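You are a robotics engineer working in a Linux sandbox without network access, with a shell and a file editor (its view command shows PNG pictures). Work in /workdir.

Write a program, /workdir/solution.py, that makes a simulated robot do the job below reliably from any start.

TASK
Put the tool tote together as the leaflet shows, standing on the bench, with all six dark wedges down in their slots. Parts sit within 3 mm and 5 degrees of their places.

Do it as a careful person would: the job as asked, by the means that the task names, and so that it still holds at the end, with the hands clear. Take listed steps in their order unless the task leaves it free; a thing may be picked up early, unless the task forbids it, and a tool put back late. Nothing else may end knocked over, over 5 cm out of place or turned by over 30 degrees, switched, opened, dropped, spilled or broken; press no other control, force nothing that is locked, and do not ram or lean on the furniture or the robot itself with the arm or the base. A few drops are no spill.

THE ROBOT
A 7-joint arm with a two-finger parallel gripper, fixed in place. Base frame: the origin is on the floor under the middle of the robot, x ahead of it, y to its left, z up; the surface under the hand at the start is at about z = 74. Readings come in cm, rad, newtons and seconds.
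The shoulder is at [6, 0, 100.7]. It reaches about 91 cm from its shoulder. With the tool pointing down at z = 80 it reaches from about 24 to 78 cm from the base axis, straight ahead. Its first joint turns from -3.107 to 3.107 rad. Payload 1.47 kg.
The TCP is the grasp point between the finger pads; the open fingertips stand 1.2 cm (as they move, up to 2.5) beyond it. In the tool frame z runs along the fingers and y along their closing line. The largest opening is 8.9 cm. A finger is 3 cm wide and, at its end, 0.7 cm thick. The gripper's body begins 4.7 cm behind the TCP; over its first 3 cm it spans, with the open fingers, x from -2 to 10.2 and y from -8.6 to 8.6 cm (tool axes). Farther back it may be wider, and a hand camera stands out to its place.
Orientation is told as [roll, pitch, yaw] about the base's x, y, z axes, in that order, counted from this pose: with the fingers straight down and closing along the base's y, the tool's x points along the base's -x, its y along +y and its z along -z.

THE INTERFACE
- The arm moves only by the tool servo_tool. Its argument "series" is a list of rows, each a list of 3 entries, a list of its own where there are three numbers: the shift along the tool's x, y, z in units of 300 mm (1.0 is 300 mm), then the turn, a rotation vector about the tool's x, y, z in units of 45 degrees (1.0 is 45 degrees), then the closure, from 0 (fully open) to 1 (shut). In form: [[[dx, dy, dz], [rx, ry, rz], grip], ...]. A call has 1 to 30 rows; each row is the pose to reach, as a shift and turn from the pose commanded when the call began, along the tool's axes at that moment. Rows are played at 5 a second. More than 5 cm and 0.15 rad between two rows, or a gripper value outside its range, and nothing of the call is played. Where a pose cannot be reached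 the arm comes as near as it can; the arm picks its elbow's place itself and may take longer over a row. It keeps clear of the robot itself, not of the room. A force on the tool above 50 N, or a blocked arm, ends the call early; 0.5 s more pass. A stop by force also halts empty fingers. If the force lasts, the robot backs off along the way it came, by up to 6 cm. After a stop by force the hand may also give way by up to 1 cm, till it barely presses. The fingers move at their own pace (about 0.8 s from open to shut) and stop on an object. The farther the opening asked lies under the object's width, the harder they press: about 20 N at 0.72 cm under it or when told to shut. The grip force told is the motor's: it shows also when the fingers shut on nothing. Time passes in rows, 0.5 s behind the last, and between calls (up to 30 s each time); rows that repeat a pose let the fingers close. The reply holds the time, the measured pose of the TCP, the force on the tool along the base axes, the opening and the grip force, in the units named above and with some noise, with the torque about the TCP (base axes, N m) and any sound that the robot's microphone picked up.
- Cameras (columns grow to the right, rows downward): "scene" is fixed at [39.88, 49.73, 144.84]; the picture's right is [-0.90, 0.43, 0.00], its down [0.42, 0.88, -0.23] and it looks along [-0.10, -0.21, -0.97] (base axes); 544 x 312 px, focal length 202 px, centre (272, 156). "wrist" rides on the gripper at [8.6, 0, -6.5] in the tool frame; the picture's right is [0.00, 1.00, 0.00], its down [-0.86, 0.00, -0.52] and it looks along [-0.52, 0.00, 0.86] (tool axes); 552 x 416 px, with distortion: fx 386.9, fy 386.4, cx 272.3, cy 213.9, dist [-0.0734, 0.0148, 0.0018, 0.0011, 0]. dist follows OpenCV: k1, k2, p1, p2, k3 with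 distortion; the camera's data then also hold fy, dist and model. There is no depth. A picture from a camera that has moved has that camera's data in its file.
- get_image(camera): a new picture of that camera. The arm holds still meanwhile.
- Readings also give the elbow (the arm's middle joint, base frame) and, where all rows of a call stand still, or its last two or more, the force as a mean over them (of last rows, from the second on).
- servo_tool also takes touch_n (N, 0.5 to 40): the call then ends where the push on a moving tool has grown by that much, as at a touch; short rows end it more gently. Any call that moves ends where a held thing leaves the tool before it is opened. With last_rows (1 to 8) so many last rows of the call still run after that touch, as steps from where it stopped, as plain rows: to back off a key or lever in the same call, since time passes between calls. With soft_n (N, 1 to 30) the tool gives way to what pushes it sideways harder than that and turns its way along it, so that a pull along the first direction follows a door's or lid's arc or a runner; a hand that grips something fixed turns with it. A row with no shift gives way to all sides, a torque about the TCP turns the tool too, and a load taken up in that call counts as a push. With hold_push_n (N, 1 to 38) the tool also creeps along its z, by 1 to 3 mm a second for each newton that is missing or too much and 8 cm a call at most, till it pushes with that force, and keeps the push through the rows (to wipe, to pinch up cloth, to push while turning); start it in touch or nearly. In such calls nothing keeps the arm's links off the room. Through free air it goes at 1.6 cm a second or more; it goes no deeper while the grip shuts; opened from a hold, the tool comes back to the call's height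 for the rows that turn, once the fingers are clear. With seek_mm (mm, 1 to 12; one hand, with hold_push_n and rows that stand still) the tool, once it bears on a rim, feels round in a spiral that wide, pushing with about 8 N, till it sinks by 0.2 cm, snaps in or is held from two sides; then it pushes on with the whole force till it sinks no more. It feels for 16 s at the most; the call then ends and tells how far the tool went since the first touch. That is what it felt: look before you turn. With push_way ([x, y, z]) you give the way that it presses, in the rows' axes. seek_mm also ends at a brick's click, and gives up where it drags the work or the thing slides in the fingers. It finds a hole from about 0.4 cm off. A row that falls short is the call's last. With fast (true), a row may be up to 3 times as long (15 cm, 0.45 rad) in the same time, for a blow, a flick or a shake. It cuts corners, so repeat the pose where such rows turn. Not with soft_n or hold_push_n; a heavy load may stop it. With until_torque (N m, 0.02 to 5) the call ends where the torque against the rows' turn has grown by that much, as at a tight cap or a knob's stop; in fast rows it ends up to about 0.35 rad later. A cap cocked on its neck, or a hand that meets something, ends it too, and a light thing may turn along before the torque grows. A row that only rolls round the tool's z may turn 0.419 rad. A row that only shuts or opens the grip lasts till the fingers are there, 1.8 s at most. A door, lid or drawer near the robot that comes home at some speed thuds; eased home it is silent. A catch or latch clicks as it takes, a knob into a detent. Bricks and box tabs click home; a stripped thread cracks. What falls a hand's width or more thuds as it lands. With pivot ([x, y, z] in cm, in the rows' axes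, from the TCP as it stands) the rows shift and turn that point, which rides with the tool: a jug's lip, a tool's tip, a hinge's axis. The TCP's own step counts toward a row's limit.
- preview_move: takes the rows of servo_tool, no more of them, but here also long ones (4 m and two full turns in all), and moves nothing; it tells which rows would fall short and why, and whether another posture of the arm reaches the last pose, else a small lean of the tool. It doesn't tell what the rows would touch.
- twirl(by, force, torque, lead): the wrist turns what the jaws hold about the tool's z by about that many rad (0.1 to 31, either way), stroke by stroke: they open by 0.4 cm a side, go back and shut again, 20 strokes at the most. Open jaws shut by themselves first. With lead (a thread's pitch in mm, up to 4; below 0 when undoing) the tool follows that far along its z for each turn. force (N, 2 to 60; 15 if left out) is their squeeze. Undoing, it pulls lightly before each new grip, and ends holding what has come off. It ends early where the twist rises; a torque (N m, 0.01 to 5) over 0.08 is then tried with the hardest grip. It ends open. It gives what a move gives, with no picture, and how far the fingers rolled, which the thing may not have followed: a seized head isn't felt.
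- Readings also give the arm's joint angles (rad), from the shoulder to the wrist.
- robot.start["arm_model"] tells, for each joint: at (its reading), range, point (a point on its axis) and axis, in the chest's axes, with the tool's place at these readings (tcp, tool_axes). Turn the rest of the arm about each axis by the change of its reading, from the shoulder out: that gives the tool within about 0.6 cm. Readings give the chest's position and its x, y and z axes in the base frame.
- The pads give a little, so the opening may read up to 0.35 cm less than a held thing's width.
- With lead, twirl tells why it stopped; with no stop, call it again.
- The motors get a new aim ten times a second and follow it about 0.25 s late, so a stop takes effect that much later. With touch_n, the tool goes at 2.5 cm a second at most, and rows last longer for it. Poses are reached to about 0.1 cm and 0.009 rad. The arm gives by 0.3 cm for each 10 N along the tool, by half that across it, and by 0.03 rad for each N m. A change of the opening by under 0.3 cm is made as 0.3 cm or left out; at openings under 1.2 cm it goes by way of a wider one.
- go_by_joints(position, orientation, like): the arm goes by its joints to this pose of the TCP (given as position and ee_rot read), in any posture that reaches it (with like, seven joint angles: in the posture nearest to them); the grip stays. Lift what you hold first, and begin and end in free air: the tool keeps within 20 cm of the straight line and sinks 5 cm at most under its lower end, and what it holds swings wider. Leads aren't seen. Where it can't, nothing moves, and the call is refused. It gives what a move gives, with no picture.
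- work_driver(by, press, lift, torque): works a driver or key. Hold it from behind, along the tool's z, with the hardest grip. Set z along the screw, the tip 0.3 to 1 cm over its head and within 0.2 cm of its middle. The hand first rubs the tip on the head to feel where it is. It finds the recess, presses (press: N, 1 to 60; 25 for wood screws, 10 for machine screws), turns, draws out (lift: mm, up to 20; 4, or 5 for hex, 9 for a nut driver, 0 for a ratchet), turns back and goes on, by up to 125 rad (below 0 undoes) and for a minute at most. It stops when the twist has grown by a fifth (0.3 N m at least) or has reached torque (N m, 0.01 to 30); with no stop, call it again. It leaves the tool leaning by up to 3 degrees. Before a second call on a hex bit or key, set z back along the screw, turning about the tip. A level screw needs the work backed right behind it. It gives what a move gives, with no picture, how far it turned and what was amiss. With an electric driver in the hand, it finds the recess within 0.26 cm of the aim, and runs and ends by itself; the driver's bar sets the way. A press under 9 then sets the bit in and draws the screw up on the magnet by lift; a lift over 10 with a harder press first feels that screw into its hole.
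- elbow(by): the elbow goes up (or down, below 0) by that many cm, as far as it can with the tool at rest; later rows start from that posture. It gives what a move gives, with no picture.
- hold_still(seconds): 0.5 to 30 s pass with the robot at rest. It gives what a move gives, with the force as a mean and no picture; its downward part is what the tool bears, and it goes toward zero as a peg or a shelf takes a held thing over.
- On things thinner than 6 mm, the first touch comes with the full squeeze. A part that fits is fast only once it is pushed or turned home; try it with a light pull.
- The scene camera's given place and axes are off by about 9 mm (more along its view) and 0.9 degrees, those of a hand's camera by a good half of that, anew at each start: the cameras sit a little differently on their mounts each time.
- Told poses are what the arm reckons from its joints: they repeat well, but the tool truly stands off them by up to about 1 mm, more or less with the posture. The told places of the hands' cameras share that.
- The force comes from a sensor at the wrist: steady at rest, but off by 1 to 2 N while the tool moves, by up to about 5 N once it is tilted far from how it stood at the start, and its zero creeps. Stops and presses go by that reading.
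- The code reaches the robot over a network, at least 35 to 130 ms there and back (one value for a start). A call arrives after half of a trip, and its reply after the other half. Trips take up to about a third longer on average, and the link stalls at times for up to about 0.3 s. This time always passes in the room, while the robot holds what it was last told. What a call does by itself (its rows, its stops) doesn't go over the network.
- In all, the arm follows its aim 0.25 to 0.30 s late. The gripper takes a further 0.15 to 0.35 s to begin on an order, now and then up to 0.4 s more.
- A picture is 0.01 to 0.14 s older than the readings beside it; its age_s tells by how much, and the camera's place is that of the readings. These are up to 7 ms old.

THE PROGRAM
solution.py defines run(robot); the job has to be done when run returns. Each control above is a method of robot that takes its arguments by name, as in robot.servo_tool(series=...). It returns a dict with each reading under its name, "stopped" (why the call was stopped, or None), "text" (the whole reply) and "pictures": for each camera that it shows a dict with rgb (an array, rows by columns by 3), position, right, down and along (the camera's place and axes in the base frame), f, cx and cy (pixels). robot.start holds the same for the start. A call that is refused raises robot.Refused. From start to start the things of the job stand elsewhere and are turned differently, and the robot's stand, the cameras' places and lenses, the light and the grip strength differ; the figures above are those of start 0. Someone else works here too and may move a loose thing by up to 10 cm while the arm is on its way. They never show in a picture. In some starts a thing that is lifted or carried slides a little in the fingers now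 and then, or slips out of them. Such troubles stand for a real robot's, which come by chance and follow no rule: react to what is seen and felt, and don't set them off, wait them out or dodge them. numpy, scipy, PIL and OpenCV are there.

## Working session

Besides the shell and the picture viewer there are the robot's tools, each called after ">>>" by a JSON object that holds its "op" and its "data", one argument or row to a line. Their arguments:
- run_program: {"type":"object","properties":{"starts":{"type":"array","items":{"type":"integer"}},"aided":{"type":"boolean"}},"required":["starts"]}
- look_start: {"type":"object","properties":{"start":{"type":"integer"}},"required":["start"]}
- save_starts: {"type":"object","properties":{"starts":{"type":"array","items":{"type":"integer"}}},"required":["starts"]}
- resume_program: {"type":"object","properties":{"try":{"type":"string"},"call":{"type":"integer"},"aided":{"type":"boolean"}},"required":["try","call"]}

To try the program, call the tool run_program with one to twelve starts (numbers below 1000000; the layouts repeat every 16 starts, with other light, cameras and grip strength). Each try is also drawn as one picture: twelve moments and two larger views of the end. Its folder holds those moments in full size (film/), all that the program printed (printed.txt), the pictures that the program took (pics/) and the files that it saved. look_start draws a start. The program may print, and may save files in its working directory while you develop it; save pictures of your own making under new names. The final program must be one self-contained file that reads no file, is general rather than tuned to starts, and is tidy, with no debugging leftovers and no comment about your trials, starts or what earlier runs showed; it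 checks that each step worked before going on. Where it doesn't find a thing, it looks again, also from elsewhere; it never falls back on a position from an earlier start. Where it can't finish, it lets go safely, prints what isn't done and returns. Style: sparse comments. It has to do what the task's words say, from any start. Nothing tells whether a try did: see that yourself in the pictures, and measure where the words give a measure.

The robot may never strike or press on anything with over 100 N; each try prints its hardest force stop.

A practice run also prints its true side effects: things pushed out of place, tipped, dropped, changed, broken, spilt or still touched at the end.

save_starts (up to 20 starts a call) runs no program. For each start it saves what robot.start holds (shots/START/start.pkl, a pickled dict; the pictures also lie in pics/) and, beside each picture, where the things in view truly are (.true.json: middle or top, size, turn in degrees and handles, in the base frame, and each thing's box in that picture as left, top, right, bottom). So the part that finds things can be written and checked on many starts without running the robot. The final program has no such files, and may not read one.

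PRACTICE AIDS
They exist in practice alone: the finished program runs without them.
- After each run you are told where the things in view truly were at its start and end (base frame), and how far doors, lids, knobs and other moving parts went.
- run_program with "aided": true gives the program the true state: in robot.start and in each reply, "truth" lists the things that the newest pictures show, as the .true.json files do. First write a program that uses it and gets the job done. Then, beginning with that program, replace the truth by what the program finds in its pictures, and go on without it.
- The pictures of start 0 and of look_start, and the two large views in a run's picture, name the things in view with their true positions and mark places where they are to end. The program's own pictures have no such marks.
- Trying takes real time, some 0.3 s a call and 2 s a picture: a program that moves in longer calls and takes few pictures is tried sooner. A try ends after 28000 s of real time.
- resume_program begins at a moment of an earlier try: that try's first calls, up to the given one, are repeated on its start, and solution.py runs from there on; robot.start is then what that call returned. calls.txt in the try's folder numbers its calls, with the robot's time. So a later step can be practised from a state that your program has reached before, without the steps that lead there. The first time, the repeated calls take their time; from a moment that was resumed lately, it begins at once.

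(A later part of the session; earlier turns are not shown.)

```bash
cd /workdir; cat src/60_job.py
```

```text
# ---------------------------------------------------------------- handling

# Offsets to try in turn where a part does not enter: the way it can slide in the fingers, and square to that.
NUDGES = 0.06 * np.array([(0, 0), (0, 0), (1, 0), (-1, 0), (0, 0.8), (0, -0.8), (2, 0), (-2, 0),
                          (0, 0), (3, 0), (-3, 0), (1, 0.8), (-1, -0.8), (1, -0.8), (-1, 0.8)])
LAG = np.repeat([0.1, 0.009], 3)


class Handler(Planner):
    """Takes things, sets them down and fits them."""

    def __init__(self, robot):
        super().__init__(robot)
        self.entered, self.fallen = None, False

    def take(self, plan):
        """Grips the thing as planned, after a last look at it."""
        arm, thing = self.arm, plan.thing
        thing.T = thought = thing.T @ plan.twin
        self.travel(thing.T @ plan.grip @ shift(0, 0, -HOVER), plan.width + SPARE)
        self.look()
        if any(other.lost for other in self.things) or norm(thing.skin - carry(thought, thing.shape.skin)).max() > 0.8:
            raise Trouble('things have moved')
        grip = thing.T @ plan.grip
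        if not self.go([grip @ shift(0, 0, -k) for k in (4.5, 3.5, 2.7, 2, 1.4, 0.9, 0.5, 0.2, 0)], touch_n=6):
            if norm(arm.T[:3, 3] - grip[:3, 3]) > 0.3:
                arm.move(grip @ shift(0, 0, -HOVER))
                thing.lost = True
                raise Trouble('the fingers met something')
            arm.move(shift(0.1 * Z) @ arm.T)
        arm.set_opening(0)
        self.width = plan.width
        if not -0.5 < arm.opening - plan.width < 0.25:
            self.let_go()
            thing.lost = True
            raise Trouble(f'no grip on the {thing.shape.name}')
        self.held, self.fallen = thing, abs(thing.T[2, 2]) < 0.9
        self.hold = self.first_hold = between_pads(inv(arm.measured) @ thing.T, inv(plan.G))
        self.look()

    def let_go(self):
        arm, self.held = self.arm, None
        arm.set_opening(self.width + SPARE)
        arm.follow([arm.T @ shift(0, 0, -k) for k in (0.4, 1, 2, 3, 4.5, HOVER)])

    def creep(self, way, length, most):
        """Goes on by single millimetres till the push reaches `most`. Tells whether it went all the way."""
        rest = self.arm.force()
        for _ in range(max(1, round(length / 0.1))):
            if not self.go([shift(0.1 * way) @ self.arm.T] * 4) or (rest - self.arm.felt) @ way > most:
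                return False
        return True

    def set_down(self, T):
        self.travel(shift(2.5 * Z) @ T @ inv(self.hold))
        self.look()
        over = shift(1.6 * Z) @ T @ inv(self.hold)
        self.go(line(self.arm.T, over, 0.4, 0.05) + line(over, shift(-1.1 * Z) @ over, 0.25), touch_n=4)
        self.creep(-Z, 2.5, 0.6)
        thing = self.held
        self.let_go()
        thing.T = T
        self.look()
        thing.lost |= thing.shape is SIDE and self.fallen and abs(T[2, 2]) > 0.9  # which face has the grooves shows best now

    def slide(self, T):
        """Slides the held bottom over the bench."""
        self.go(line(self.arm.T, T @ inv(self.hold), 0.3), touch_n=8)
        self.let_go()
        self.look()

    def drag(self, thing):
        """Draws a thing that cannot be gripped into the open with the shut fingertips."""
        arm, poses = self.arm, self.plan_dragging(thing)
        if poses is None:
            raise Trouble(f'the {thing.shape.name} cannot be moved')
        self.travel(poses[0] @ shift(0, 0, -4), 0)
        self.go(line(arm.T, shift(0.4 * Z) @ poses[0], 0.4), touch_n=4)
        self.creep(-Z, 1.0, 3)
        step = shift(poses[1][:3, 3] - poses[0][:3, 3])
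        self.go(line(arm.T, step @ arm.T, 0.3), touch_n=8)
        self.go(line(arm.T, arm.T @ shift(0, 0, -4)))
        thing.T, thing.lost = step @ thing.T, True

    def aim(self, seat, left):
        """Where the held part is to stand before a gate."""
        way, closing = self.way_out(seat), self.arm.T[:3, 1]
        sliding = unit(np.cross(way, Z if seat.shape is END else closing))
        main, other = NUDGES[seat.misses % len(NUDGES)] * (2.5 if seat.shape is WEDGE else 1)
        if seat.rise:
            main, other = 2 * other, main
        offset = main * sliding + other * np.cross(way, sliding) * (seat.shape is not END)
        if seat.shape is SIDE:
            offset -= 0.02 * self.bottom.T[:3, :3] @ seat.aside  # the groove's inner wall guides it, the outer does not
        return shift(offset) @ self.place_of(seat, left) @ seat.stance

    def align(self, seat, gate):
        """Brings the held part square before a gate. Returns how far it is from it.

        The servo comes to rest up to half a millimetre off, anew after each small detour;
        so it makes detours until the picture shows the part in line.
        """
        arm, thing, R = self.arm, self.held, self.bottom.T[:3, :3]
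        way, aside = R @ seat.way, R @ seat.aside
        leads = [-14 * seat.way + 0.8 * Z] if seat.shape is HANDLE else seat.leads
        across = np.eye(3) - np.outer(way, way) - (np.outer(Z, Z) if seat.shape is END else 0)
        slack = np.where(seat.aside, 1, 2 if seat.rise else 1) * (3 if seat.shape is WEDGE else 1)
        errors = [np.zeros(6)]
        for k in range(7):
            lag = np.clip(np.mean(errors[1:] or errors, 0), -LAG, LAG)
            goal = self.aim(seat, gate + 0.28) @ inv(self.hold) @ shift(-lag[:3]) @ spin(-lag[3:])
            if gate == seat.gates[0]:
                detour = shift(0.9 * way + 0.35 * (aside + np.cross(way, aside))) @ goal @ spin([0.025] * 3)
            else:
                hole = carry(self.place_of(seat), 10.7 * seat.way + 0.8 * Z)
                detour = shift(0.4 * way) @ spin_about(hole, 0.025 * (aside + np.cross(way, aside))) @ goal
            if seat.shape is END:
                goal = shift(0.2 * Z) @ goal
            back = shift(0.4 * way) @ arm.T
            self.go([back] + line(back, detour, 0.5) + [detour] + line(detour, goal, 0.4) + [goal])
            if seat.shape is END:
                self.creep(-Z, 0.7, 1.5)
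            commanded, view = arm.T, self.look()
            if self.bottom.lost:
                raise Trouble('the tote has moved')
            off = inv(commanded) @ view.tool
            errors.append(np.r_[off[:3, 3], rotvec(off)])
            left = self.depth_left(seat, thing.T) - seat.rise / 2
            wanted = self.aim(seat, left)
            miss = carry(thing.T, leads) - carry(wanted, leads)
            if seat.shape is END:  # it stands on the bench, whatever height the picture suggests
                rays = carry(wanted, leads) - view.T[:3, 3]
                miss -= rays * miss[:, 2:] / rays[:, 2:]
            miss, skew = (np.abs(miss @ across @ R) / slack).max(), norm(rotvec(inv(wanted) @ thing.T)) / slack.min()
            if max(miss / 0.03, skew / 0.007) < 1 + 0.18 * k:
                break
        return left - gate

    def heel_and_toe(self, seat, gap):
        """Lowers a board's heel into its groove, moves it up to the groove's floor, and brings the toe in as well."""
        along = unit(np.subtract(*carry(self.held.T, seat.leads)) * [1, 1, 0])
        if not self.creep(-Z, gap + 0.6 * seat.rise, 1.2):
            return False
        self.creep(along, 0.3 if seat.shape is SIDE else 0.4, 1.0)
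        if not self.creep(-Z, 0.9 * seat.rise, 1.5 if seat.shape is SIDE else 3):
            return False
        T = self.held.T
        level = shift(-0.1 * along) @ T @ spin_about(seat.leads[1], -rotvec(seat.stance)) @ inv(T)
        return self.go(line(self.arm.T, level @ self.arm.T, 0.3, 0.015))

    def withdraw(self, seat, left):
        """Draws the held part straight back till its leads have this much left."""
        way, thing = self.way_out(seat), self.held
        depths = (carry(thing.T, seat.leads) - carry(self.place_of(seat), seat.leads)) @ way
        least = self.depth_left(seat, thing.T) if seat.shape is HANDLE else depths.min()
        self.go(line(self.arm.T, shift(max(0.2, left - least) * way) @ self.arm.T, 0.3), touch_n=12)

    def enter(self, seat, gate):
        thing = self.held
        for _ in range(7):
            gap = self.align(seat, gate)
            if seat.rise:
                free = self.heel_and_toe(seat, gap)
            else:
                depth, most = {END: (0.8, 6), WEDGE: (0.4, 5), HANDLE: (0.4, 2)}[seat.shape]
                free = self.creep(-self.way_out(seat), max(gap, 0) + depth, most)
            self.look()
            if (free and self.depth_left(seat, thing.T) < gate - 0.18
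                    and (not seat.rise or self.astray(seat, thing.T) < 0.35)):
                seat.misses, self.entered = 0, thing
                return
            seat.misses += 1
            self.withdraw(seat, gate + 0.6)
        raise Trouble(f'the {seat.shape.name} does not enter')

    def pass_ledge(self, seat):
        """Brings a side past the tops of its grooves' outer walls, which begin lower than the inner ones."""
        arm, thing = self.arm, self.held
        for nudge in 0.03, 0.08, 0.05, 0.13:
            start = shift(-nudge * self.bottom.T[:3, :3] @ seat.aside) @ self.place_of(seat, 8.2) @ inv(thing.T) @ arm.T
            self.go(line(arm.T, start, 0.25, 0.02) + [start] + line(start, shift(-1.2 * Z) @ start, 0.2), touch_n=5)
            self.look()
            if self.astray(seat, thing.T) < 0.25 and self.depth_left(seat, thing.T) < 7.3:
                return
            self.withdraw(seat, 8.2)

    def advance(self, seat, left):
        """Slides the held part along its way till this much is left; draws it out again where it sticks."""
        arm, thing, stride, snags = self.arm, self.held, 2.0, 0
        way, now = self.way_out(seat), self.depth_left(seat, thing.T)
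        while now > left + 0.15:
            if snags > 3 or self.bottom.lost or self.astray(seat, thing.T) > 0.45:
                self.withdraw(seat, seat.start)
                self.entered = None
                raise Trouble(f'the {seat.shape.name} sticks')
            step, start = min(now - left, stride), self.place_of(seat, now) @ inv(self.hold) if snags else arm.T
            if not self.go(line(arm.T, start, 0.3) + line(start, shift(-step * way) @ start, 0.25), touch_n=7):
                self.go([shift(0.2 * way) @ arm.T] * 2)
            self.look()
            before, now = now, self.depth_left(seat, thing.T)
            stride, snags = (5.0, snags) if before - now > 0.5 * step else (1.0, snags + 1)

    def feed(self, seat, left):
        """Carries the bar on through the first end till this much is left.

        An end that it rubs leans over and binds it: so it goes tip down, and is eased where it binds.
        """
        arm, bar, rest, snags, way = self.arm, self.held, self.arm.force(), 0, self.way_out(seat)
        while (now := self.depth_left(seat, bar.T)) > left + 0.3:
            if snags > 8 or self.bottom.lost:
                raise Trouble('the handle bar sticks')
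            dip = spin_about(carry(self.place_of(seat), 10.7 * seat.way + 0.8 * Z), 0.03 * np.cross(way, Z))
            start, goal = (dip @ self.place_of(seat, depth) @ inv(self.hold) for depth in (now, max(left, now - 3)))
            self.go(line(arm.T, start, 0.4) + line(start, goal, 0.25), touch_n=2.5)
            if (arm.force() - rest) @ way > 1.5:
                back = shift(0.5 * way) @ arm.T
                self.go([shift(0.15 * side) @ back for side in (0 * Z, np.cross(way, Z), np.cross(Z, way), Z, -Z, 0 * Z)
                         for _ in range(2)])
            self.look()
            snags += self.depth_left(seat, bar.T) > now - 0.5

    def insert(self, seat, until):
        thing = self.held
        if thing is not self.entered:
            self.travel(self.approach(seat) @ inv(self.hold))
            self.look()
            home = self.place_of(seat, until) @ inv(self.hold)
            if not self.arm.solve(home)[1][0] or any(
                    hand_gap(part.shape, inv(home) @ part.T, self.width + 1, 0.2) < -0.05 for part in self.tote()):
                raise Trouble(f'the {seat.shape.name} has slid in the fingers')
            self.enter(seat, seat.gates[0])
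        way = self.way_out(seat)
        if seat.shape is HANDLE:
            self.feed(seat, max(until, seat.gates[1] + 0.7))
            if until < seat.gates[1]:
                self.enter(seat, seat.gates[1])
                self.creep(-way, self.depth_left(seat, thing.T) - until, 1.5)
        elif seat.shape is WEDGE:
            self.go(line(self.arm.T, shift((until + 0.3 - self.depth_left(seat, thing.T)) * Z) @ self.arm.T, 0.25),
                    touch_n=7)
            self.creep(-Z, until + 0.6, 2)
        else:
            if seat.shape is SIDE and self.depth_left(seat, thing.T) > 7.3:
                self.pass_ledge(seat)
            self.advance(seat, 0.3)
            self.creep(-way, 0.7, 5 if seat.shape is END else 2)
        self.leave(seat)

    def leave(self, seat):
        """Lets go of a part in its seat."""
        thing = self.held
        left = self.depth_left(seat, thing.T)
        self.let_go()
        self.check(seat, thing, [self.look()], left if seat.shape is HANDLE or (seat.shape is END and left > 0.5) else 0)

    def check(self, seat, thing, views, left=0.0):
        """Takes the thing to have this much depth left, unless the pictures show otherwise; seats it if it is home."""
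        others = [other for other in self.things if other is not thing]
        fit, *rivals = (Fit([Thing(thing.shape, T)], views, others, ANYHOW / 10, spans=NEAR) for T in (
            self.place_of(seat, left), thing.T,
            *(self.place_of(seat, depth) for depth in np.arange(0, min(seat.gates[-1], 4.5) + 0.3, 0.4))))
        rival = best_of(rivals + [Fit([thing], views, others, ANYHOW, spans=WIDE)])
        fit = rival if rival.merit > 1.35 * fit.merit + 3 else fit
        place, middle = self.place_of(seat), seat.shape.middle
        off = inv(place) @ fit.T
        thing.T, thing.lost, seat.thing, thing.seat = fit.T, fit.score < 0.27, None, None
        if (not thing.lost and norm(rotvec(off)) < 0.08
                and norm(carry(off, middle) - middle) < (0.15 if seat.shape is HANDLE else 0.25)):
            thing.T, seat.thing, thing.seat = place @ levelled(off, 0), thing, seat

    def press(self, seat, wedge):
        """Pushes a wedge that stands proud down with the shut fingertips, and feels where it ends."""
        arm, rows = self.arm, self.seat_grips(seat, seat.short)
        if not rows:
            raise Trouble('a wedge is out of reach')
        grip = self.place_of(seat) @ grasps_of(WEDGE).G[rows[0][0]]
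        over = shift(4.6 * Z) @ grip
        self.travel(over, 0)
        touched = not self.go(line(over, shift(0.4 * Z) @ grip, 0.15), touch_n=8)
        proud = max(0, hand(0)[0].gap(WEDGE, inv(arm.measured) @ self.place_of(seat)))
        self.go(line(arm.T, over) + line(over, over @ shift(0, 0, -2)), 4.0)
        wedge.T = self.place_of(seat, proud)
        self.check(seat, wedge, [self.look()], proud)
        wedge.lost |= not touched and not seat.thing

    def pushing_pose(self, seat, left):
        """A tool pose with the shut fingertips against the bar's tail when it is home, free from this far back."""
        way, tips = self.way_out(seat), np.concatenate(finger_blocks(0, -0.05)[::2])
        for lean, quarters in itertools.product((0, 0.25, -0.25), (1, 3, 0, 2)):
            outward = unit((self.bottom.T[:3, 3] + 14 * way - self.arm.shoulder) * [1, 1, 0])
            T = spin(lean * np.cross(outward, Z)) @ spin((heading(way) + quarters * QUARTER) * Z) @ DOWN
            corners = carry(T, tips)
            touching = carry(T, 2.4 * Z) * (1 - np.abs(Z)) - way * (way @ carry(T, 2.4 * Z) - (corners @ way).min())
            T = shift(carry(self.place_of(seat), 14 * seat.way + 0.35 * Z) - touching - corners[:, 2].min() * Z) @ T
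            poses = np.array([shift(depth * way + rise * Z) @ T for depth, rise in ((0, 0), (left, 0), (left, 4))])
            if self.arm.solve(poses)[1].all() and self.room(poses[1], 0) > 0.2:
                return T
        raise Trouble('the handle bar is out of reach')

    def push(self, seat, bar):
        """Pushes the bar home by its tail with the shut fingers: held fast, it would bind in its two holes."""
        arm = self.arm
        way, left = self.way_out(seat), self.depth_left(seat, bar.T)
        home = self.pushing_pose(seat, left + 0.8)
        self.travel(shift((left + 0.8) * way + 4 * Z) @ home, 0)
        self.travel(shift((left + 0.8) * way) @ home)
        for _ in range(8):
            view = self.look()
            left = self.depth_left(seat, bar.T)
            if left < 0.08 or bar.lost or self.bottom.lost:
                break
            step = left - 0.4 if left > 0.8 else left
            gap = (carry(bar.T, HANDLE.hull) @ way).max() - (carry(view.tool, finger_blocks(0, -0.05)[::2]) @ way).min()
            before = arm.measured[:3, 3] @ way
            self.go(line(arm.T, shift((gap - step) * way) @ arm.T, 0.2), touch_n=2.5)
            bar.T = shift(min(0, arm.measured[:3, 3] @ way - before - gap) * way) @ bar.T
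            self.go(line(arm.T, shift(0.6 * way) @ arm.T, 0.3))
        self.check(seat, bar, [self.look()], self.depth_left(seat, bar.T))
        self.go(line(arm.T, shift(4 * Z) @ arm.T))


# ---------------------------------------------------------------- the job

class Job(Handler):
    def __init__(self, robot):
        super().__init__(robot)
        self.put_aside, self.target = [], None

    def move_aside(self, thing, waiting=()):
        """Sets the thing down in a free place: upright, or else on a face from which it can be stood upright."""
        plan = self.plan_moving(thing, waiting)
        for other in set(waiting) & set(self.loose()) - {self.entered}:
            plan = plan or self.plan_moving(other, self.loose())
        if not plan or plan.blockers & set(waiting):
            return self.drag(thing)
        self.carry_out(plan, self.set_down, waiting)

    def choose(self, seats):
        """The best of these seats to fill next, and a plan for it."""
        options = []
        for seat in seats:
            for seat.way in (X, -X) if seat.shape is HANDLE else (seat.way,):
                plan = self.plan_fitting(seat, self.loose(seat.shape), seat.start)
                options += [(plan, seat, seat.way)] if plan else []
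        if not options:
            return seats[0], None
        plan, seat, seat.way = min(options, key=lambda option: option[0].cost)
        return seat, plan

    def prepare(self):
        """Makes one move that is better made before the ends stand. Tells whether there was any."""
        if not list(self.good_sites(self.bottom.T[None], 0.5)):
            plan = self.plan_sliding()
            if plan:
                self.site = plan.goal
                self.carry_out(plan, self.slide)
                return True
        self.site = None
        for thing in self.loose():
            near = BOTTOM.gap(thing.shape, inv(self.bottom.T) @ thing.T, 12) < 12
            grips = np.argsort(self.grip_costs(thing.shape, thing.T))[:16]
            if (near and thing.shape is not END and thing not in self.put_aside
                    and not self.stays_at_hand(thing.shape, thing.T, grips)):
                self.put_aside.append(thing)
                self.move_aside(thing)
                return True
        return False

    def carry_out(self, plan, then, waiting=()):
        """Takes the thing and goes on with it; but first clears away one thing that is in the way."""
        if plan.blockers:
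            return self.move_aside(min(plan.blockers, key=lambda other: other.shape.radius), [plan.thing, *waiting])
        self.take(plan)
        then(plan.goal)

    def find_lost(self):
        """Finds a lost thing, and sees what else has been disturbed there. Tells whether any was lost."""
        thing = next((thing for thing in self.things if thing.lost), None)
        if thing:
            views = self.find_again(thing, [self.place_of(seat, left) for seat in self.open_seats(thing.shape)
                                            for left in np.arange(0, min(seat.gates[-1], 4), 0.8)])
            self.review(views)
            self.check_seats(views)
        return thing is not None

    def do_next(self):
        for _ in range(5):
            if not self.find_lost():
                break
        self.skyline = self.relief(self.things, 7)
        seats = self.open_seats()
        shape = seats[0].shape
        if not self.loose(shape):
            self.find_missing()
        if len(self.tote()) == 1 and self.prepare():
            return
        begun = [(seat, thing) for seat in seats for thing in self.loose(shape) if self.engaged(seat, thing.T)]
        seat, self.entered = begun[0] if begun else (None, None)
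        if begun:
            if shape is HANDLE and self.depth_left(seat, self.entered.T) < 0:
                seat.way = -seat.way
            left = self.depth_left(seat, self.entered.T)
            if shape is WEDGE:
                return self.press(seat, self.entered)
            if shape is HANDLE and left < seat.gates[1] - 0.2:
                return self.push(seat, self.entered)
            plan = self.plan_fitting(seat, [self.entered], left)
        else:
            seat, plan = self.choose(seats)
        if plan:
            self.target = seat
            self.carry_out(plan, functools.partial(self.insert, seat))
        elif self.loose(shape) and self.seat_grips(seat, seat.start) and not begun:
            self.move_aside(min(self.loose(shape), key=lambda thing: -thing.T[2, 2]))
        else:
            raise Trouble(f'no {shape.name} can be brought to its place')

    def free_hand(self):
        """Leaves what is held in its seat if it has entered, else in a free place or right below."""
        thing, seat = self.held, self.target
        if thing is self.bottom:
            self.let_go()
        elif thing and seat and seat.shape is thing.shape and (thing is self.entered or self.engaged(seat, thing.T)):
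            self.leave(seat)
        elif thing:
            self.look()
            spot = self.spot_for_held()
            if spot is not None:
                with contextlib.suppress(Trouble):
                    self.set_down(spot)
            if self.held:
                height = thing.corners[:, 2].min() - self.level
                self.go(line(self.arm.T, shift(-height * Z) @ self.arm.T, 0.3), touch_n=3)
                self.let_go()
                thing.lost = True

    def check_seats(self, views):
        """Reopens the seats whose parts are seen not to be in place."""
        for thing in self.tote():
            if thing.seat and Fit([thing], views, self.things, IN_PLAY, spans=(2, 2)).count > 25:
                self.check(thing.seat, thing, views)

    def inspect(self):
        frame = self.facing(self.bottom.T)
        views = [view for v, azimuth in ((-9, 0.9), (-9, -1.9), (9, -0.9), (9, 1.9))
                 for view in self.view(carry(frame, (0, v, 19)), 24, heading(frame[:, 0]) + azimuth)]
        self.move_tote(Fit(self.tote(), views, self.things, AS_A_WHOLE, spans=NEAR).move)
        self.check_seats(views)

    def assemble(self):
        most = idle = troubles = 0
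        while self.open_seats() and idle < 24:
            try:
                self.free_hand()
                if troubles and troubles % 4 == 0:
                    troubles += 1
                    self.inspect()
                self.unrest = 0.3 * min(max(0, troubles - 1), 5)
                self.do_next()
                if not self.open_seats():
                    self.inspect()
            except Trouble as trouble:
                troubles += 1
                print(f'Trying again: {trouble}.')
            idle += 1
            if len(self.tote()) > most:
                most, idle, troubles = len(self.tote()), 0, 0

    def stand_clear(self):
        self.free_hand()
        T = self.arm.T
        raised = self.raised(T, self.level + 32, self.arm.opening, min(self.room(T, self.arm.opening), 0.7) - 0.15)
        if raised:
            self.go(line(T, raised[0], 1.5), touch_n=12)


def run(robot):
    job = Job(robot)
    for steps in (job.survey, job.assemble), (job.stand_clear,):
        try:
            for step in steps:
                step()
        except (Trouble, robot.Refused) as trouble:
            print(f'Stopped: {trouble}.')
    missing = [seat.shape.name for step in job.steps for seat in step if not seat.thing]
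    print('Not in place: ' + ', '.join(missing) if missing else 'The tote is assembled.')
```

```bash
cd /workdir; cat tmp/dev.py; cat tmp/ck.py; cat tmp/ed.py; cat tmp/a8.py; cat tmp/lg.sh; cat dev.sh build.sh; ls runs | tail -30
```

```text
# ======== dev wrapper
import pickle, os, time, traceback
RESUME = None
STOP_AFTER = None
MAX_TROUBLE = 2
#DEVCONF
class _R:
    def __init__(s, robot): s.robot, s.start, s.n, s.Refused = robot, robot.start, 0, robot.Refused
    def __getattr__(s, name):
        f = getattr(s.robot, name)
        def g(**k):
            s.n += 1
            o = f(**k)
            if name != 'get_image' and (o['stopped'] or 'out of reach' in o['text'] or 'sound' in o['text'].lower()):
                _log('  !', name, o['stopped'], [l for l in o['text'].split('\n') if 'reach' in l or 'ound' in l])
            return o
        return g
_LOG = []
_S = {'job': None, 'pic': 0, 'r': None}
def _log(*a):
    with open('log.txt', 'a') as f: f.write('%4d %s\n' % (_S['r'].n, ' '.join(str(x) for x in a).replace('np.float64', '')))
def _r(v, n=2): return np.round(v, n).tolist()
SH = {s.name: s for s in (BOTTOM, END, SIDE, DIVIDER, HANDLE, WEDGE, STAND, LEAFLET)}
class _P(pickle.Pickler):
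    def persistent_id(s, o): return o.name if isinstance(o, Shape) else 'robot' if isinstance(o, _R) else None
class _U(pickle.Unpickler):
    def persistent_load(s, i): return _S['r'] if i == 'robot' else SH[i]
    def find_class(s, m, n): return globals()[n] if n in ('Job', 'Arm', 'Thing', 'Seat', 'Camera', 'View', 'Plan', 'Chart') else super().find_class(m, n)
def _state(o): return {k: v for k, v in o.__dict__.items()}
def _save(name):
    j = _S['job']; d = _state(j); a = _state(j.arm); a['reply'] = {k: v for k, v in a['reply'].items() if k != 'pictures'}
    a['camera'] = _state(a['camera']); d['arm'] = a; d['skyline'] = None
    objs = j.things + [s for st in j.steps for s in st]
    class P(_P):
        def persistent_id(s, o):
            if isinstance(o, (Thing, Seat)): return 'obj%d' % objs.index(o)
            return _P.persistent_id(s, o)
    P(open(name, 'wb')).dump((d, [_state(o) for o in objs]))
def _load(name, n_things=16):
    objs = {}
    class U(_U):
        def persistent_load(s, i):
            if i.startswith('obj'): return objs.setdefault(int(i[3:]), object.__new__(Thing))
            return _U.persistent_load(s, i)
    d, states = U(open(name, 'rb')).load()
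    for k, st in enumerate(states):
        o = objs.setdefault(k, object.__new__(Thing)); o.__dict__.update(st)
        if 'gates' in st: o.__class__ = Seat
    j = object.__new__(Job); a = object.__new__(Arm); a.__dict__.update(d['arm']); c = Camera(); c.__dict__.update(a.camera); a.camera = c
    j.__dict__.update(d); j.arm = a
    if not hasattr(j, 'square'):
        j.set_outline(np.c_[j.outline[:, :2], j.outline[:, 0] * 0 + 74], j.facing(j.bottom.T)[:, 0])
    j.skyline = j.relief(j.things, 7)
    for s, new in zip(sum(j.steps, []), sum(leaflet_steps(), [])):
        for k in 'short', 'rise', 'stance', 'misses': setattr(s, k, getattr(new, k))
    return j
def _overlay(j, v):
    im = cv2.resize(v.image[..., ::-1].astype(np.uint8), None, fx=2, fy=2, interpolation=cv2.INTER_CUBIC)
    for t in j.things:
        for p in (v.project(carry(t.T, t.shape.edges[v.visible(t, j.things)]))[0] * 2 + .5).round().astype(int):
            im[p[1]:p[1] + 2, p[0]:p[0] + 2] = (0, 0, 255) if t.lost else (255, 0, 255) if t is j.held else (255, 255, 0) if t in j.tote() else (0, 255, 0)
    return im
def _wrap(cls, name, before=None, after=None):
    old = getattr(cls, name)
    def f(self, *a, **k):
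        if before: before(self, *a, **k)
        o = old(self, *a, **k)
        if after: after(self, o, *a, **k)
        return o
    setattr(cls, name, f)
def _after_look(j, v):
    n = _S['r'].n
    cv2.imwrite('L%04d.jpg' % n, _overlay(j, v), [1, 85]); _save('K%04d.pkl' % n)
    msg = ''
    if j.held:
        f = Fit([j.held], [v], j.things, IN_HAND / 100, v.tool, (2, 2)); h = j.hold @ _S.get('hold0', np.eye(4))
        msg = 'held %.2f/%d d%s r%s' % (f.score, f.count, _r(h[:3, 3]), _r(rotvec(h), 3))
        s = _S.get('seat')
        if s:
            left = j.depth_left(s, j.held.T); w = j.place_of(s, left); leads = [-14 * s.way + 0.8 * Z] if s.shape is HANDLE else s.leads
            msg += ' left %.2f miss %s rot %s' % (left, _r((carry(j.held.T, leads) - carry(w, leads)) @ j.bottom.T[:3, :3] * 10, 1), _r(rotvec(j.held.T @ inv(w)) @ j.bottom.T[:3, :3], 3))
    s = j.steps[4][0]
    for t in j.loose(HANDLE):
        if t is not j.held and len(j.tote()) > 10 and j.engaged(s, t.T): msg += ' bar left %.2f' % j.depth_left(s, t.T)
    f = Fit(j.tote(), [v], j.things, IN_PLAY / 100, None, (2, 2))
    _log('look', msg, 'tote %.2f/%d' % (f.score, f.count), _r(j.bottom.T[:3, 3]), [_r(rotvec(t.T @ inv(j.bottom.T @ t.seat.T)) @ j.bottom.T[:3, 1], 3) for t in j.tote() if t.shape is END and len(j.tote()) > 10] or '', [t.shape.name for t in j.things if t.lost] or '')
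def _before_next(j):
    seats = j.open_seats()
    _S['seat'] = None; _save('S%04d.pkl' % _S['r'].n)
    done = sum(bool(s.thing) for st in j.steps for s in st)
    _log('== next', seats[0].shape.name, 'done', done, 'clock', j.arm.reply.get('clock'), 'cpu', round(time.process_time()))
    if STOP_AFTER is not None and done >= STOP_AFTER: raise SystemExit
def _before_take(j, p):
    _S['hold0'] = p.G
    _log('take', p.thing.shape.name, _r(p.thing.middle, 1), 'G', _r(p.G[:3, 3]), 'tilt', _r(tilts(p.thing.T @ p.twin @ p.grip)), 'w', p.width, 'goal', _r(p.goal if np.ndim(p.goal) == 0 else p.goal[:3, 3], 1))
_wrap(Lookout, 'look', None, _after_look)
_wrap(Job, 'do_next', _before_next)
def _before_free(j):
    if _S.get('troubles', 0) > MAX_TROUBLE: raise SystemExit
_wrap(Job, 'free_hand', _before_free)
_wrap(Job, 'take', _before_take, lambda j, o, p: _log('  opening', j.arm.opening))
_wrap(Job, 'insert', lambda j, s, u: _S.update(seat=s))
_wrap(Job, 'align', lambda j, s, g: _log('align', g, s.misses))
_wrap(Job, 'creep', lambda j, *a: _S.update(n0=_S['r'].n, F=[]), lambda j, o, *a: _log('  creep', o, 'steps', _S['r'].n - _S['n0'] - 1, 'of', _r(a[1]), 'F', [_r(-f @ a[0], 1) for f, g in _S['F']]))
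_wrap(Arm, 'follow', None, lambda a, o, *x, **k: _S.setdefault('F', []).append((a.felt, np.array(a.reply['ft_force']))))
_wrap(Job, 'check', None, lambda j, o, s, t, *a: _log('check', bool(s.thing), t.lost, _r((inv(j.bottom.T @ s.T) @ t.T)[:3, 3]), _r(rotvec(inv(j.bottom.T @ s.T) @ t.T), 3)))
_wrap(Job, 'push', lambda j, s, b: _log('push', _r(j.depth_left(s, b.T))))
_wrap(Job, 'withdraw', lambda j, *a: _log('withdraw'))
_wrap(Lookout, 'candidates', None, lambda j, o, *a: _log('  cand', [(_r(f.score), int(f.count), _r(carry(f.T, a[0].middle), 1), _r(f.T[2, :3], 1)) for f in sorted(o, key=lambda f: -f.score)[:3]], 'cpu', round(time.process_time())))
_wrap(Job, 'drag', lambda j, t: _log('drag', t.shape.name, _r(t.middle, 1)))
_wrap(Job, 'pass_ledge', lambda j, s: _log('pass_ledge'))
_wrap(Bench, 'low_way', None, lambda j, o, *a: _S.update(low=o))
_wrap(Bench, 'route', lambda j, *a: _S.update(low='-'), lambda j, o, *a: j.held and _log('  route', 'short' if _S['low'] == '-' else 'NONE' if _S['low'] is None else 'low' if (o[0] + o[1])[0] is _S['low'][0] else 'OLD', len(o[0]), len(o[1]), 'top', _r(max(carry(T @ j.hold, j.held.shape.hull)[:, 2].min() for T in o[0] + o[1]) - j.level, 1)))
_wrap(Job, 'press', lambda j, *a: _log('press'))
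_wrap(Job, 'set_down', lambda j, *a: _log('set_down'))
_wrap(Job, 'feed', lambda j, s, l: _log('feed', _r(l)))
_wrap(Arm, 'force', None, lambda a, o: _S.get('seat') and _S['seat'].shape is HANDLE and _log('  force', _r(o @ _S['job'].bottom.T[:3, :3]), _r(np.array(a.reply['wrist_torque']) @ _S['job'].bottom.T[:3, :3])))
_wrap(Job, 'advance', lambda j, s, l: _log('advance', _r(l)))
_wrap(Job, 'inspect', lambda j: _log('inspect'), lambda j, o: _log('  inspected', len(j.tote())))
_wrap(Lookout, 'find_again', lambda j, t, g: _log('find', t.shape.name, _r(t.middle, 1)), lambda j, o, t, g: _log('  found', _r(t.middle, 1), 'up', _r(t.T[2, :3])))
_wrap(Lookout, 'survey', None, lambda j, o: _log('survey', len(j.things), 'level', _r(j.level), 'cam', _r(j.arm.camera.offset[:3, 3])))
_oi = Trouble.__init__
Trouble.__init__ = lambda s, m: (_log('TROUBLE', m), _oi(s, m), _S.update(troubles=_S.get('troubles', 0) + (3 if 'not to be seen' in m else 1)))[1]
_run = run
def run(robot):
    r = _S['r'] = _R(robot)
    try:
        if RESUME:
            r.n = int(RESUME[-8:-4]); j = _S['job'] = _load(RESUME); j.assemble(); j.stand_clear()
        else:
            _wrap(Job, '__init__', None, lambda j, o, rb: _S.update(job=j)); _run(r)
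    except SystemExit: pass
    except Exception: _log(traceback.format_exc()); print(traceback.format_exc()[-400:])
    j = _S['job']; print('seated', sum(bool(s.thing) for st in j.steps for s in st), 'cpu', round(time.process_time()))
# load checkpoints and pictures of a run
import sys,glob,json,os
src=open('/workdir/solution.py').read(); exec(src)
from PIL import Image
class _Fake: n=0
_S['r']=_Fake(); _log=lambda *a:print(*a)
def rundir(k): return glob.glob('/workdir/runs/%s*'%k)[0]
def job(k,n):
    d=rundir(k); f='%s/K%04d.pkl'%(d,n)
    return _load(f if os.path.exists(f) else '%s/S%04d.pkl'%(d,n))
def picfiles(k):
    d=rundir(k); calls=[l.split() for l in open(d+'/calls.txt')]
    ns=[int(c[0]) for c in calls if 'get_image' in c]; fs=sorted(glob.glob(d+'/pics/*.png'),key=lambda f:int(os.path.basename(f).split('_')[0]))
    return dict(zip(ns[::-1],fs[::-1]))
def view(k,n,j,opening=None):
    f=picfiles(k)[n]; p=json.load(open(f[:-4]+'.json')); p['rgb']=np.asarray(Image.open(f).convert('RGB'))
    return View(p,j.arm.camera,j.arm.opening if opening is None else opening)
def sub(f,a,b,n=1):
    s=open(f).read(); assert s.count(a)>=1,(f,a); open(f,'w').write(s.replace(a,b) if n==0 else s.replace(a,b,n))
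def between(f,a,b,new):
    s=open(f).read(); i=s.index(a); k=s.index(b,i) if b else len(s); open(f,'w').write(s[:i]+new+s[k:])
G,V,A,B,L,P,J,D='src/10_geom.py','src/20_vision.py','src/30_arm.py','src/40_bench.py','src/45_lookout.py','src/50_plan.py','src/60_job.py','tmp/dev.py'
# replay track_held over a run's looks
exec(open('tmp/ck.py').read())
import re
run,lo,hi=sys.argv[1],int(sys.argv[2]),int(sys.argv[3])
ns=[int(l.split()[0]) for l in open(rundir(run)+'/log.txt') if ' look held' in l]
fh=None;last=None
for n in ns:
    if not lo<=n<=hi: continue
    j=job(run,n); v=view(run,n,j); old=j.hold
    if fh is None or last!=(j.things.index(j.held), j.origin.tobytes()): fh=j.first_hold; h=j.hold; f0=fh
    last=(j.things.index(j.held), j.origin.tobytes())
    j.first_hold,j.hold=fh,h; t=time.time(); j.track_held(v); t=time.time()-t; fh,h=j.first_hold,j.hold
    f=Fit([j.held],[v],j.things,IN_HAND/100,v.tool,(2,2))
    d=lambda H:(_r((H@inv(f0)@shift(0,0,1.5))[:3,3]-1.5*Z),_r(rotvec(H@inv(f0)),3))
    print(n,j.held.shape.name,'%.2f/%d'%(f.score,f.count),'new',*d(h),'old',*d(old),'%.1fs'%t)
#!/bin/bash
# lg.sh run lo hi [width]
sed 's/stopped in row/row/; s/the force on the tool changed by as much as was asked.*/touch/; s/the commanded pose.*//; s/servo_tool //' /workdir/runs/$1*/log.txt | awk -v lo=$2 -v hi=$3 '$1>=lo && $1<=hi' | cut -c1-${4:-175}
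#!/bin/bash
# dev.sh "python config"
cd /workdir; sed "s|^#DEVCONF|$1|" tmp/dev.py > tmp/dev_built.py; ./build.sh tmp/dev_built.py; python3 -c "import ast;ast.parse(open('solution.py').read())"
#!/bin/bash
cd /workdir; cat src/[1-9]*.py > solution.py; cp solution.py tmp/sol.py
for f in "$@"; do cat $f >> solution.py; done
020_start11
020_start12
021_start12
022_start12
023_start33
023_start34
023_start39
023_start45
024_start200
024_start201
024_start202
024_start203
024_start204
024_start205
024_start206
024_start207
024_start208
024_start209
025_start210
025_start211
025_start212
025_start213
025_start214
025_start215
025_start216
025_start217
025_start218
025_start219
025_start220
025_start221
```

```bash
cd /workdir; tmp/lg.sh 025_start218 0 2000 150 | grep -v "look held\|creep\|align\|force" | head -150
```

```text
  33 survey 16 level 73.78 cam [0.34, -0.11, 1.12]
  33 == next end done 0 clock 96.6 cpu 39
  33 take handle bar [29.4, 35.6, 74.6] G [-3.0, 0.0, 2.6] tilt 0.0 w 2.4 goal [63.5, 11.0, 73.8]
  38 look  tote 0.66/18 [39.84, 39.73, 73.78]  
  39   ! row 9: touch
  42   opening 2.39
  42 set_down
  42   route low 47 1 top 8.0
  57 look  tote 0.00/0 [39.84, 39.73, 73.78]  
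  57 == next end done 0 clock 175.8 cpu 61
  57 take wedge [54.2, 42.3, 75.9] G [-0.6, 0.0, 4.35] tilt 0.0 w 2.4 goal [45.5, 18.5, 73.8]
  61 look  tote 0.90/59 [39.81, 39.65, 73.78]  
  64   opening 2.39
  64 set_down
  64   route low 71 2 top 6.5
  79 look  tote 0.23/11 [39.81, 39.65, 73.78]  
  79 == next end done 0 clock 235.8 cpu 72
  79 take end [59.8, 32.0, 82.1] G [0.0, 0.0, 16.65] tilt 0.0 w 1.4 goal 0.0
  84 look  tote 0.89/87 [39.76, 39.73, 73.78]  
  87   opening 1.41
  87   route low 10 4 top 5.0
 112 advance 0.3
 129 look  tote 0.91/107 [39.29, 40.07, 73.78]  
 129 check True False [-0.06, -0.02, 0.0] [-0.0, 0.0, -0.004]
 129 == next end done 1 clock 311.1 cpu 78
 129 take end [27.3, 57.6, 82.1] G [0.0, 0.0, 16.65] tilt 0.0 w 1.4 goal 0.0
 132 look  tote 0.94/109 [39.3, 40.03, 73.78]  
 135   opening 1.41
 135   route low 11 3 top 5.0
 179 advance 0.3
 194 look  tote 0.81/127 [39.8, 39.71, 73.78]  
 194 check True False [-0.1, 0.02, 0.0] [0.0, -0.0, 0.008]
 194 == next wedge done 2 clock 405.0 cpu 87
 194 take wedge [45.5, 18.5, 75.9] G [1.66, 0.0, 4.77] tilt 0.26 w 2.4 goal 0.7
 198 look  tote 0.49/48 [39.8, 39.71, 73.78]  
 201   opening 2.39
 201   route low 18 1 top 5.0
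 202   ! row 11: the held thing left the tool; 
 204 TROUBLE the wedge slipped out
 204 == next wedge done 2 clock 431.3 cpu 89
 204 find wedge [51.8, 23.9, 75.9]
 213   cand [(0.87, 124, [50.2, 24.5, 74.4], [-1.0, 0.0, 0.0]), (0.85, 135, [50.2, 24.5, 74.4], [-1.0, 0.0, 0.0]), (0.55, 149, [50.2, 24.3, 74.9], [0.
 213   found [50.2, 24.5, 74.4] up [-1.0, 0.0, 0.0]
 213 check True False [-0.03, 0.02, -0.0] [0.0, 0.0, 0.0]
 213 take wedge [9.3, 50.2, 75.9] G [1.66, 0.0, 4.77] tilt 0.26 w 2.4 goal 0.7
 218 look  tote 0.58/22 [39.82, 39.74, 73.78]  
 221   opening 2.39
 221   route low 21 1 top 4.9
 253 look  tote 0.92/174 [40.41, 39.27, 73.84]  
 253 check True False [-0.01, -0.01, 0.0] [-0.0, 0.0, 0.0]
 253 == next wedge done 3 clock 533.7 cpu 103
 253 take wedge [37.8, 61.6, 75.9] G [1.66, 0.0, 4.77] tilt 0.26 w 2.4 goal 0.7
 257 look  tote 0.68/35 [40.41, 39.27, 73.78]  
 260   opening 2.39
 260   route low 25 1 top 5.0
 283 look  tote 0.89/226 [40.34, 39.24, 73.84]  
 283 check True False [-0.01, -0.02, -0.0] [0.0, -0.0, 0.001]
 283 == next wedge done 4 clock 583.3 cpu 107
 283 take wedge [38.6, 15.6, 75.9] G [1.66, 0.0, 4.77] tilt 0.26 w 2.4 goal 0.7
 287 look  tote 0.00/0 [40.34, 39.24, 73.78]  
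 290   opening 2.39
 290   route low 33 2 top 5.0
 322 look  tote 0.87/191 [39.63, 40.38, 73.9]  
 322 check False False [0.31, -0.2, 0.09] [-0.041, -0.048, 0.019]
 322 == next wedge done 4 clock 652.0 cpu 117
 322 press
 324   ! row 23: touch
 326 look  tote 0.87/204 [39.64, 40.4, 73.86]  
 326 check True False [0.16, -0.06, 0.0] [-0.0, 0.0, -0.012]
 326 == next wedge done 5 clock 661.0 cpu 118
 326 take wedge [9.1, 44.2, 75.9] G [1.66, 0.0, 4.77] tilt 0.26 w 2.4 goal 0.7
 330 look  tote 0.00/0 [39.64, 40.4, 73.78]  
 333   opening 2.39
 333   route low 91 1 top 6.5
 357 look  tote 0.81/200 [39.49, 40.3, 73.87]  ['wedge']
 357 check True False [-0.0, -0.01, 0.0] [0.0, -0.0, -0.001]
 357 == next side done 6 clock 727.7 cpu 122
 357 take side [57.4, 16.7, 76.5] G [-1.3, 0.0, 4.85] tilt 0.0 w 1.2 goal 0.0
 360 look  tote 0.00/0 [39.49, 40.3, 73.78]  
 363   opening 1.2
 363   route low 52 2 top 13.6
 365   ! row 7: the held thing left the tool; 
 367 TROUBLE the side slipped out
 367 == next side done 6 clock 752.5 cpu 124
 367 find side [38.9, 26.0, 76.5]
 375   cand [(0.92, 321, [39.6, 25.3, 76.6], [-0.0, 0.0, 1.0]), (0.91, 303, [39.5, 25.3, 76.5], [-0.0, -0.0, 1.0]), (0.72, 344, [39.6, 25.3, 76.5], [0
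 375   found [39.6, 25.3, 76.6] up [-0.0, 0.01, 1.0]
 375 check True False [-0.06, 0.03, 0.0] [0.0, -0.0, -0.005]
 375 check True False [-0.03, -0.02, 0.0] [-0.0, -0.0, -0.002]
 375 check True False [0.01, -0.0, 0.0] [-0.0, -0.0, 0.0]
 375 check True False [0.01, -0.0, -0.0] [-0.0, -0.0, 0.0]
 375 take side [28.1, 72.1, 76.5] G [-0.47, 0.0, 3.24] tilt 0.26 w 1.2 goal [24.5, 56.0, 73.8]
 380 look  tote 0.00/0 [39.49, 40.2, 73.78]  
 383   opening 1.2
 383 set_down
 383   route low 23 2 top 6.5
 397 look  tote 0.80/78 [39.42, 40.11, 73.82]  
 397 == next side done 6 clock 826.1 cpu 138
 397 take side [24.6, 56.0, 76.5] G [-1.3, 0.0, 4.85] tilt 0.0 w 1.2 goal 0.0
 399 look  tote 0.84/107 [39.43, 40.12, 73.8]  
 402   opening 1.2
 402   route low 54 2 top 14.7
 436 pass_ledge
 438 advance 0.3
 451 look  tote 0.94/134 [39.5, 40.32, 73.81]  
 451 check True False [-0.03, -0.01, 0.0] [-0.0, -0.0, 0.002]
 451 == next side done 7 clock 911.2 cpu 144
 451 take side [39.5, 25.4, 76.6] G [6.0, 0.0, 2.95] tilt 0.01 w 1.2 goal [56.0, 18.5, 73.8]
 455 look  tote 0.77/104 [39.55, 40.21, 73.78]  
 458   opening 1.2
 458 set_down
 458   route low 32 1 top 6.1
 472 look  tote 0.00/0 [39.55, 40.21, 73.78]  
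 472 == next side done 7 clock 957.0 cpu 149
 472 take side [56.1, 18.4, 76.5] G [1.3, 0.0, 4.85] tilt 0.0 w 1.2 goal 0.0
 475 look  tote 0.00/0 [39.55, 40.21, 73.78]  
 478   opening 1.2
 478   route OLD 43 5 top 20.2
 480   ! row 8: the held thing left the tool; 
 482 TROUBLE the side slipped out
 482 == next side done 7 clock 977.0 cpu 151
 482 find side [50.2, 36.3, 76.5]
 491   cand [(0.89, 233, [50.1, 50.0, 74.4], [-0.0, 1.0, 0.0]), (0.83, 183, [50.1, 50.0, 74.4], [0.0, -1.0, 0.0]), (0.49, 156, [46.4, 51.7, 74.4], [-0
 491   found [50.1, 50.0, 74.4] up [-0.0, 1.0, 0.0]
 491 check True False [-0.04, 0.0, 0.0] [0.0, -0.0, 0.006]
 491 check True False [-0.02, 0.0, 0.0] [-0.0, -0.0, 0.001]
 491 check True False [-0.05, -0.0, 0.0] [-0.0, 0.0, -0.001]
 491 check True False [-0.0, -0.01, 0.0] [0.0, -0.0, 0.0]
 491 check True False [0.11, -0.02, 0.0] [-0.0, -0.0, 0.001]
 491 take side [50.1, 50.0, 74.4] G [-0.06, 2.29, 2.7] tilt 0.52 w 5.4 goal [51.3, 17.8, 84.2]
 494 look  tote 0.45/45 [39.53, 40.23, 73.78]  
 497   opening 5.4
 497 set_down
 497   route low 93 2 top 8.4
 511 look  tote 0.00/0 [39.53, 40.23, 73.78]  ['side']
 511 == next side done 7 clock 1068.7 cpu 172
 511 find side [50.0, 15.5, 84.2]
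 520   cand [(0.88, 313, [60.3, 9.6, 76.1], [-0.0, 1.0, 0.0]), (0.88, 348, [60.3, 9.6, 76.1], [0.0, 1.0, -0.0]), (0.84, 220, [60.3, 9.6, 76.0], [0.0, 
 520   found [60.3, 9.6, 76.1] up [-0.0, 1.0, 0.04]
 520 check True False [-0.05, 0.0, 0.0] [0.0, 0.0, 0.007]
 520 check True False [0.04, 0.0, 0.0] [-0.0, 0.0, -0.001]
 520 check True False [0.0, -0.0, 0.0] [-0.0, -0.0, 0.0]
 520 take side [60.3, 9.6, 76.0] G [6.58, 1.0, 2.7] tilt 0.53 w 5.4 goal [51.3, 17.8, 84.2]
 525 look  tote 0.00/0 [39.51, 40.23, 73.78]  
 528   opening 5.4
 528 set_down
 528   route low 52 1 top 4.1
 541 look  tote 0.00/0 [39.51, 40.23, 73.78]  ['side']
 541 == next side done 7 clock 1161.7 cpu 194
 541 find side [50.0, 15.5, 84.2]
```

```bash
cd /workdir; tmp/lg.sh 025_start218 541 2000 150 | grep -v "look held\|creep\|align\|force\|check True" | head -70; ls runs/025_start218 | grep -v "^[LKS]0\|^[LKS]1"; cat runs/025_start218/printed.txt
```

```text
 541 look  tote 0.00/0 [39.51, 40.23, 73.78]  ['side']
 541 == next side done 7 clock 1161.7 cpu 194
 541 find side [50.0, 15.5, 84.2]
 551   cand [(0.93, 323, [60.4, 10.1, 76.0], [0.0, 1.0, 0.0]), (0.93, 323, [60.4, 10.0, 76.0], [0.0, 1.0, 0.0]), (0.93, 298, [60.4, 10.0, 76.0], [-0.0
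 551   found [60.4, 10.1, 76.0] up [0.01, 1.0, 0.0]
 551 take side [60.4, 10.1, 76.0] G [-6.57, 1.0, 2.7] tilt 0.53 w 5.4 goal [43.2, 19.8, 84.2]
 554 look  tote 0.00/0 [39.53, 40.25, 73.78]  
 557   opening 5.4
 557 set_down
 557   route low 39 3 top 5.4
 569 look  tote 0.00/0 [39.53, 40.25, 73.78]  
 569 == next side done 7 clock 1248.2 cpu 214
 569 take side [45.5, 18.6, 84.2] G [-0.48, 0.0, 0.68] tilt 1.05 w 1.2 goal [59.0, 26.0, 79.2]
 573 look  tote 0.42/46 [39.53, 40.25, 73.78]  
 576   opening 1.2
 576 set_down
 576   route low 83 2 top 8.7
 592 look  tote 0.44/17 [39.53, 40.25, 73.78]  
 592 == next side done 7 clock 1310.5 cpu 226
 592 find side [59.0, 26.2, 76.5]
 603   cand [(0.92, 374, [59.0, 26.2, 76.5], [0.0, -0.0, 1.0]), (0.92, 356, [59.0, 26.2, 76.5], [-0.0, -0.0, -1.0]), (0.78, 316, [59.0, 26.3, 76.5], [
 603   found [59.0, 26.2, 76.5] up [-0.0, -0.01, -1.0]
 603 take side [59.0, 26.2, 76.5] G [1.3, 0.0, 4.85] tilt 0.01 w 1.2 goal 0.0
 607 look  tote 0.71/100 [39.51, 40.34, 73.8]  
 610   opening 1.2
 610   route OLD 30 5 top 20.0
 654 pass_ledge
 656 advance 0.3
 668 look  tote 0.85/166 [39.43, 40.27, 73.84]  
 668 == next divider done 8 clock 1449.5 cpu 243
 668 take divider [13.4, 60.7, 75.8] G [-0.0, 0.0, 2.85] tilt 0.0 w 1.2 goal 0.0
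 672 look  tote 0.00/0 [39.43, 40.27, 73.78]  
 675   opening 1.2
 675   route low 57 3 top 10.5
 704 advance 0.3
 716 look  tote 0.81/345 [39.35, 40.16, 73.85]  
 716 == next divider done 9 clock 1533.0 cpu 250
 716 take divider [83.3, 26.9, 75.8] G [-0.47, 0.0, 4.34] tilt 0.47 w 1.2 goal [59.0, 27.5, 73.8]
 720 look  tote 0.00/0 [39.35, 40.16, 73.78]  
 723   opening 1.2
 723 set_down
 723   route low 25 1 top 2.5
 736 look  tote 0.74/114 [39.51, 40.34, 73.82]  
 736 == next divider done 9 clock 1574.6 cpu 253
 736 take divider [59.0, 27.6, 75.8] G [-0.0, 0.0, 2.85] tilt 0.0 w 1.2 goal 0.0
 740 look  tote 0.25/1 [39.51, 40.34, 73.78]  
 743   opening 1.2
 743   route low 43 1 top 10.5
 770 advance 0.3
 782 look  tote 0.92/416 [39.39, 40.18, 73.9]  
 782 == next handle bar done 10 clock 1648.5 cpu 258
 782 take handle bar [63.8, 11.0, 74.6] G [-7.5, 0.0, 2.6] tilt 0.0 w 2.4 goal 20.8
 786 look  tote 0.00/0 [39.39, 40.18, 73.78] [0.0, 0.0] 
 789   opening 2.39
 789   route low 95 4 top 17.6
 814 feed 20.83
 824 look  bar left 20.88 tote 0.85/329 [39.44, 40.13, 73.9] [0.022, 0.023] 
 824 check False False [21.09, -0.08, -1.02] [0.006, 0.092, -0.011]
 824 == next handle bar done 10 clock 1734.6 cpu 270
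 824 take handle bar [22.9, 53.3, 87.1] G [9.0, 0.0, 1.75] tilt 0.09 w 2.4 goal 4.6
 828 look  bar left 21.27 tote 0.82/53 [39.5, 40.04, 73.78] [0.0, 0.0] 
 831   opening 2.39
 831 feed 4.7
 848   ! row 2: touch
 852   ! row 3: touch
 861 look  bar left 4.92 tote 0.77/257 [39.42, 40.13, 73.79] [-0.022, -0.021] 
 861 check False False [4.72, -0.05, -0.26] [-0.034, -0.061, 0.001]
 861 == next handle bar done 10 clock 1794.9 cpu 278
 861 take handle bar [35.8, 43.0, 87.7] G [-7.5, 0.0, 2.25] tilt 0.07 w 2.4 goal 3.0
 865 look  bar left 4.72 tote 0.85/459 [39.44, 40.12, 73.85] [0.0, 0.0] 
calls.txt
film
film.png
log.txt
pics
printed.txt
solution.py
Trying again: the wedge slipped out.
Trying again: the side slipped out.
Trying again: the side slipped out.
Trying again: stopped on the way.
Trying again: the wedge slipped out.
The tote is assembled.
seated 13 cpu 393
```

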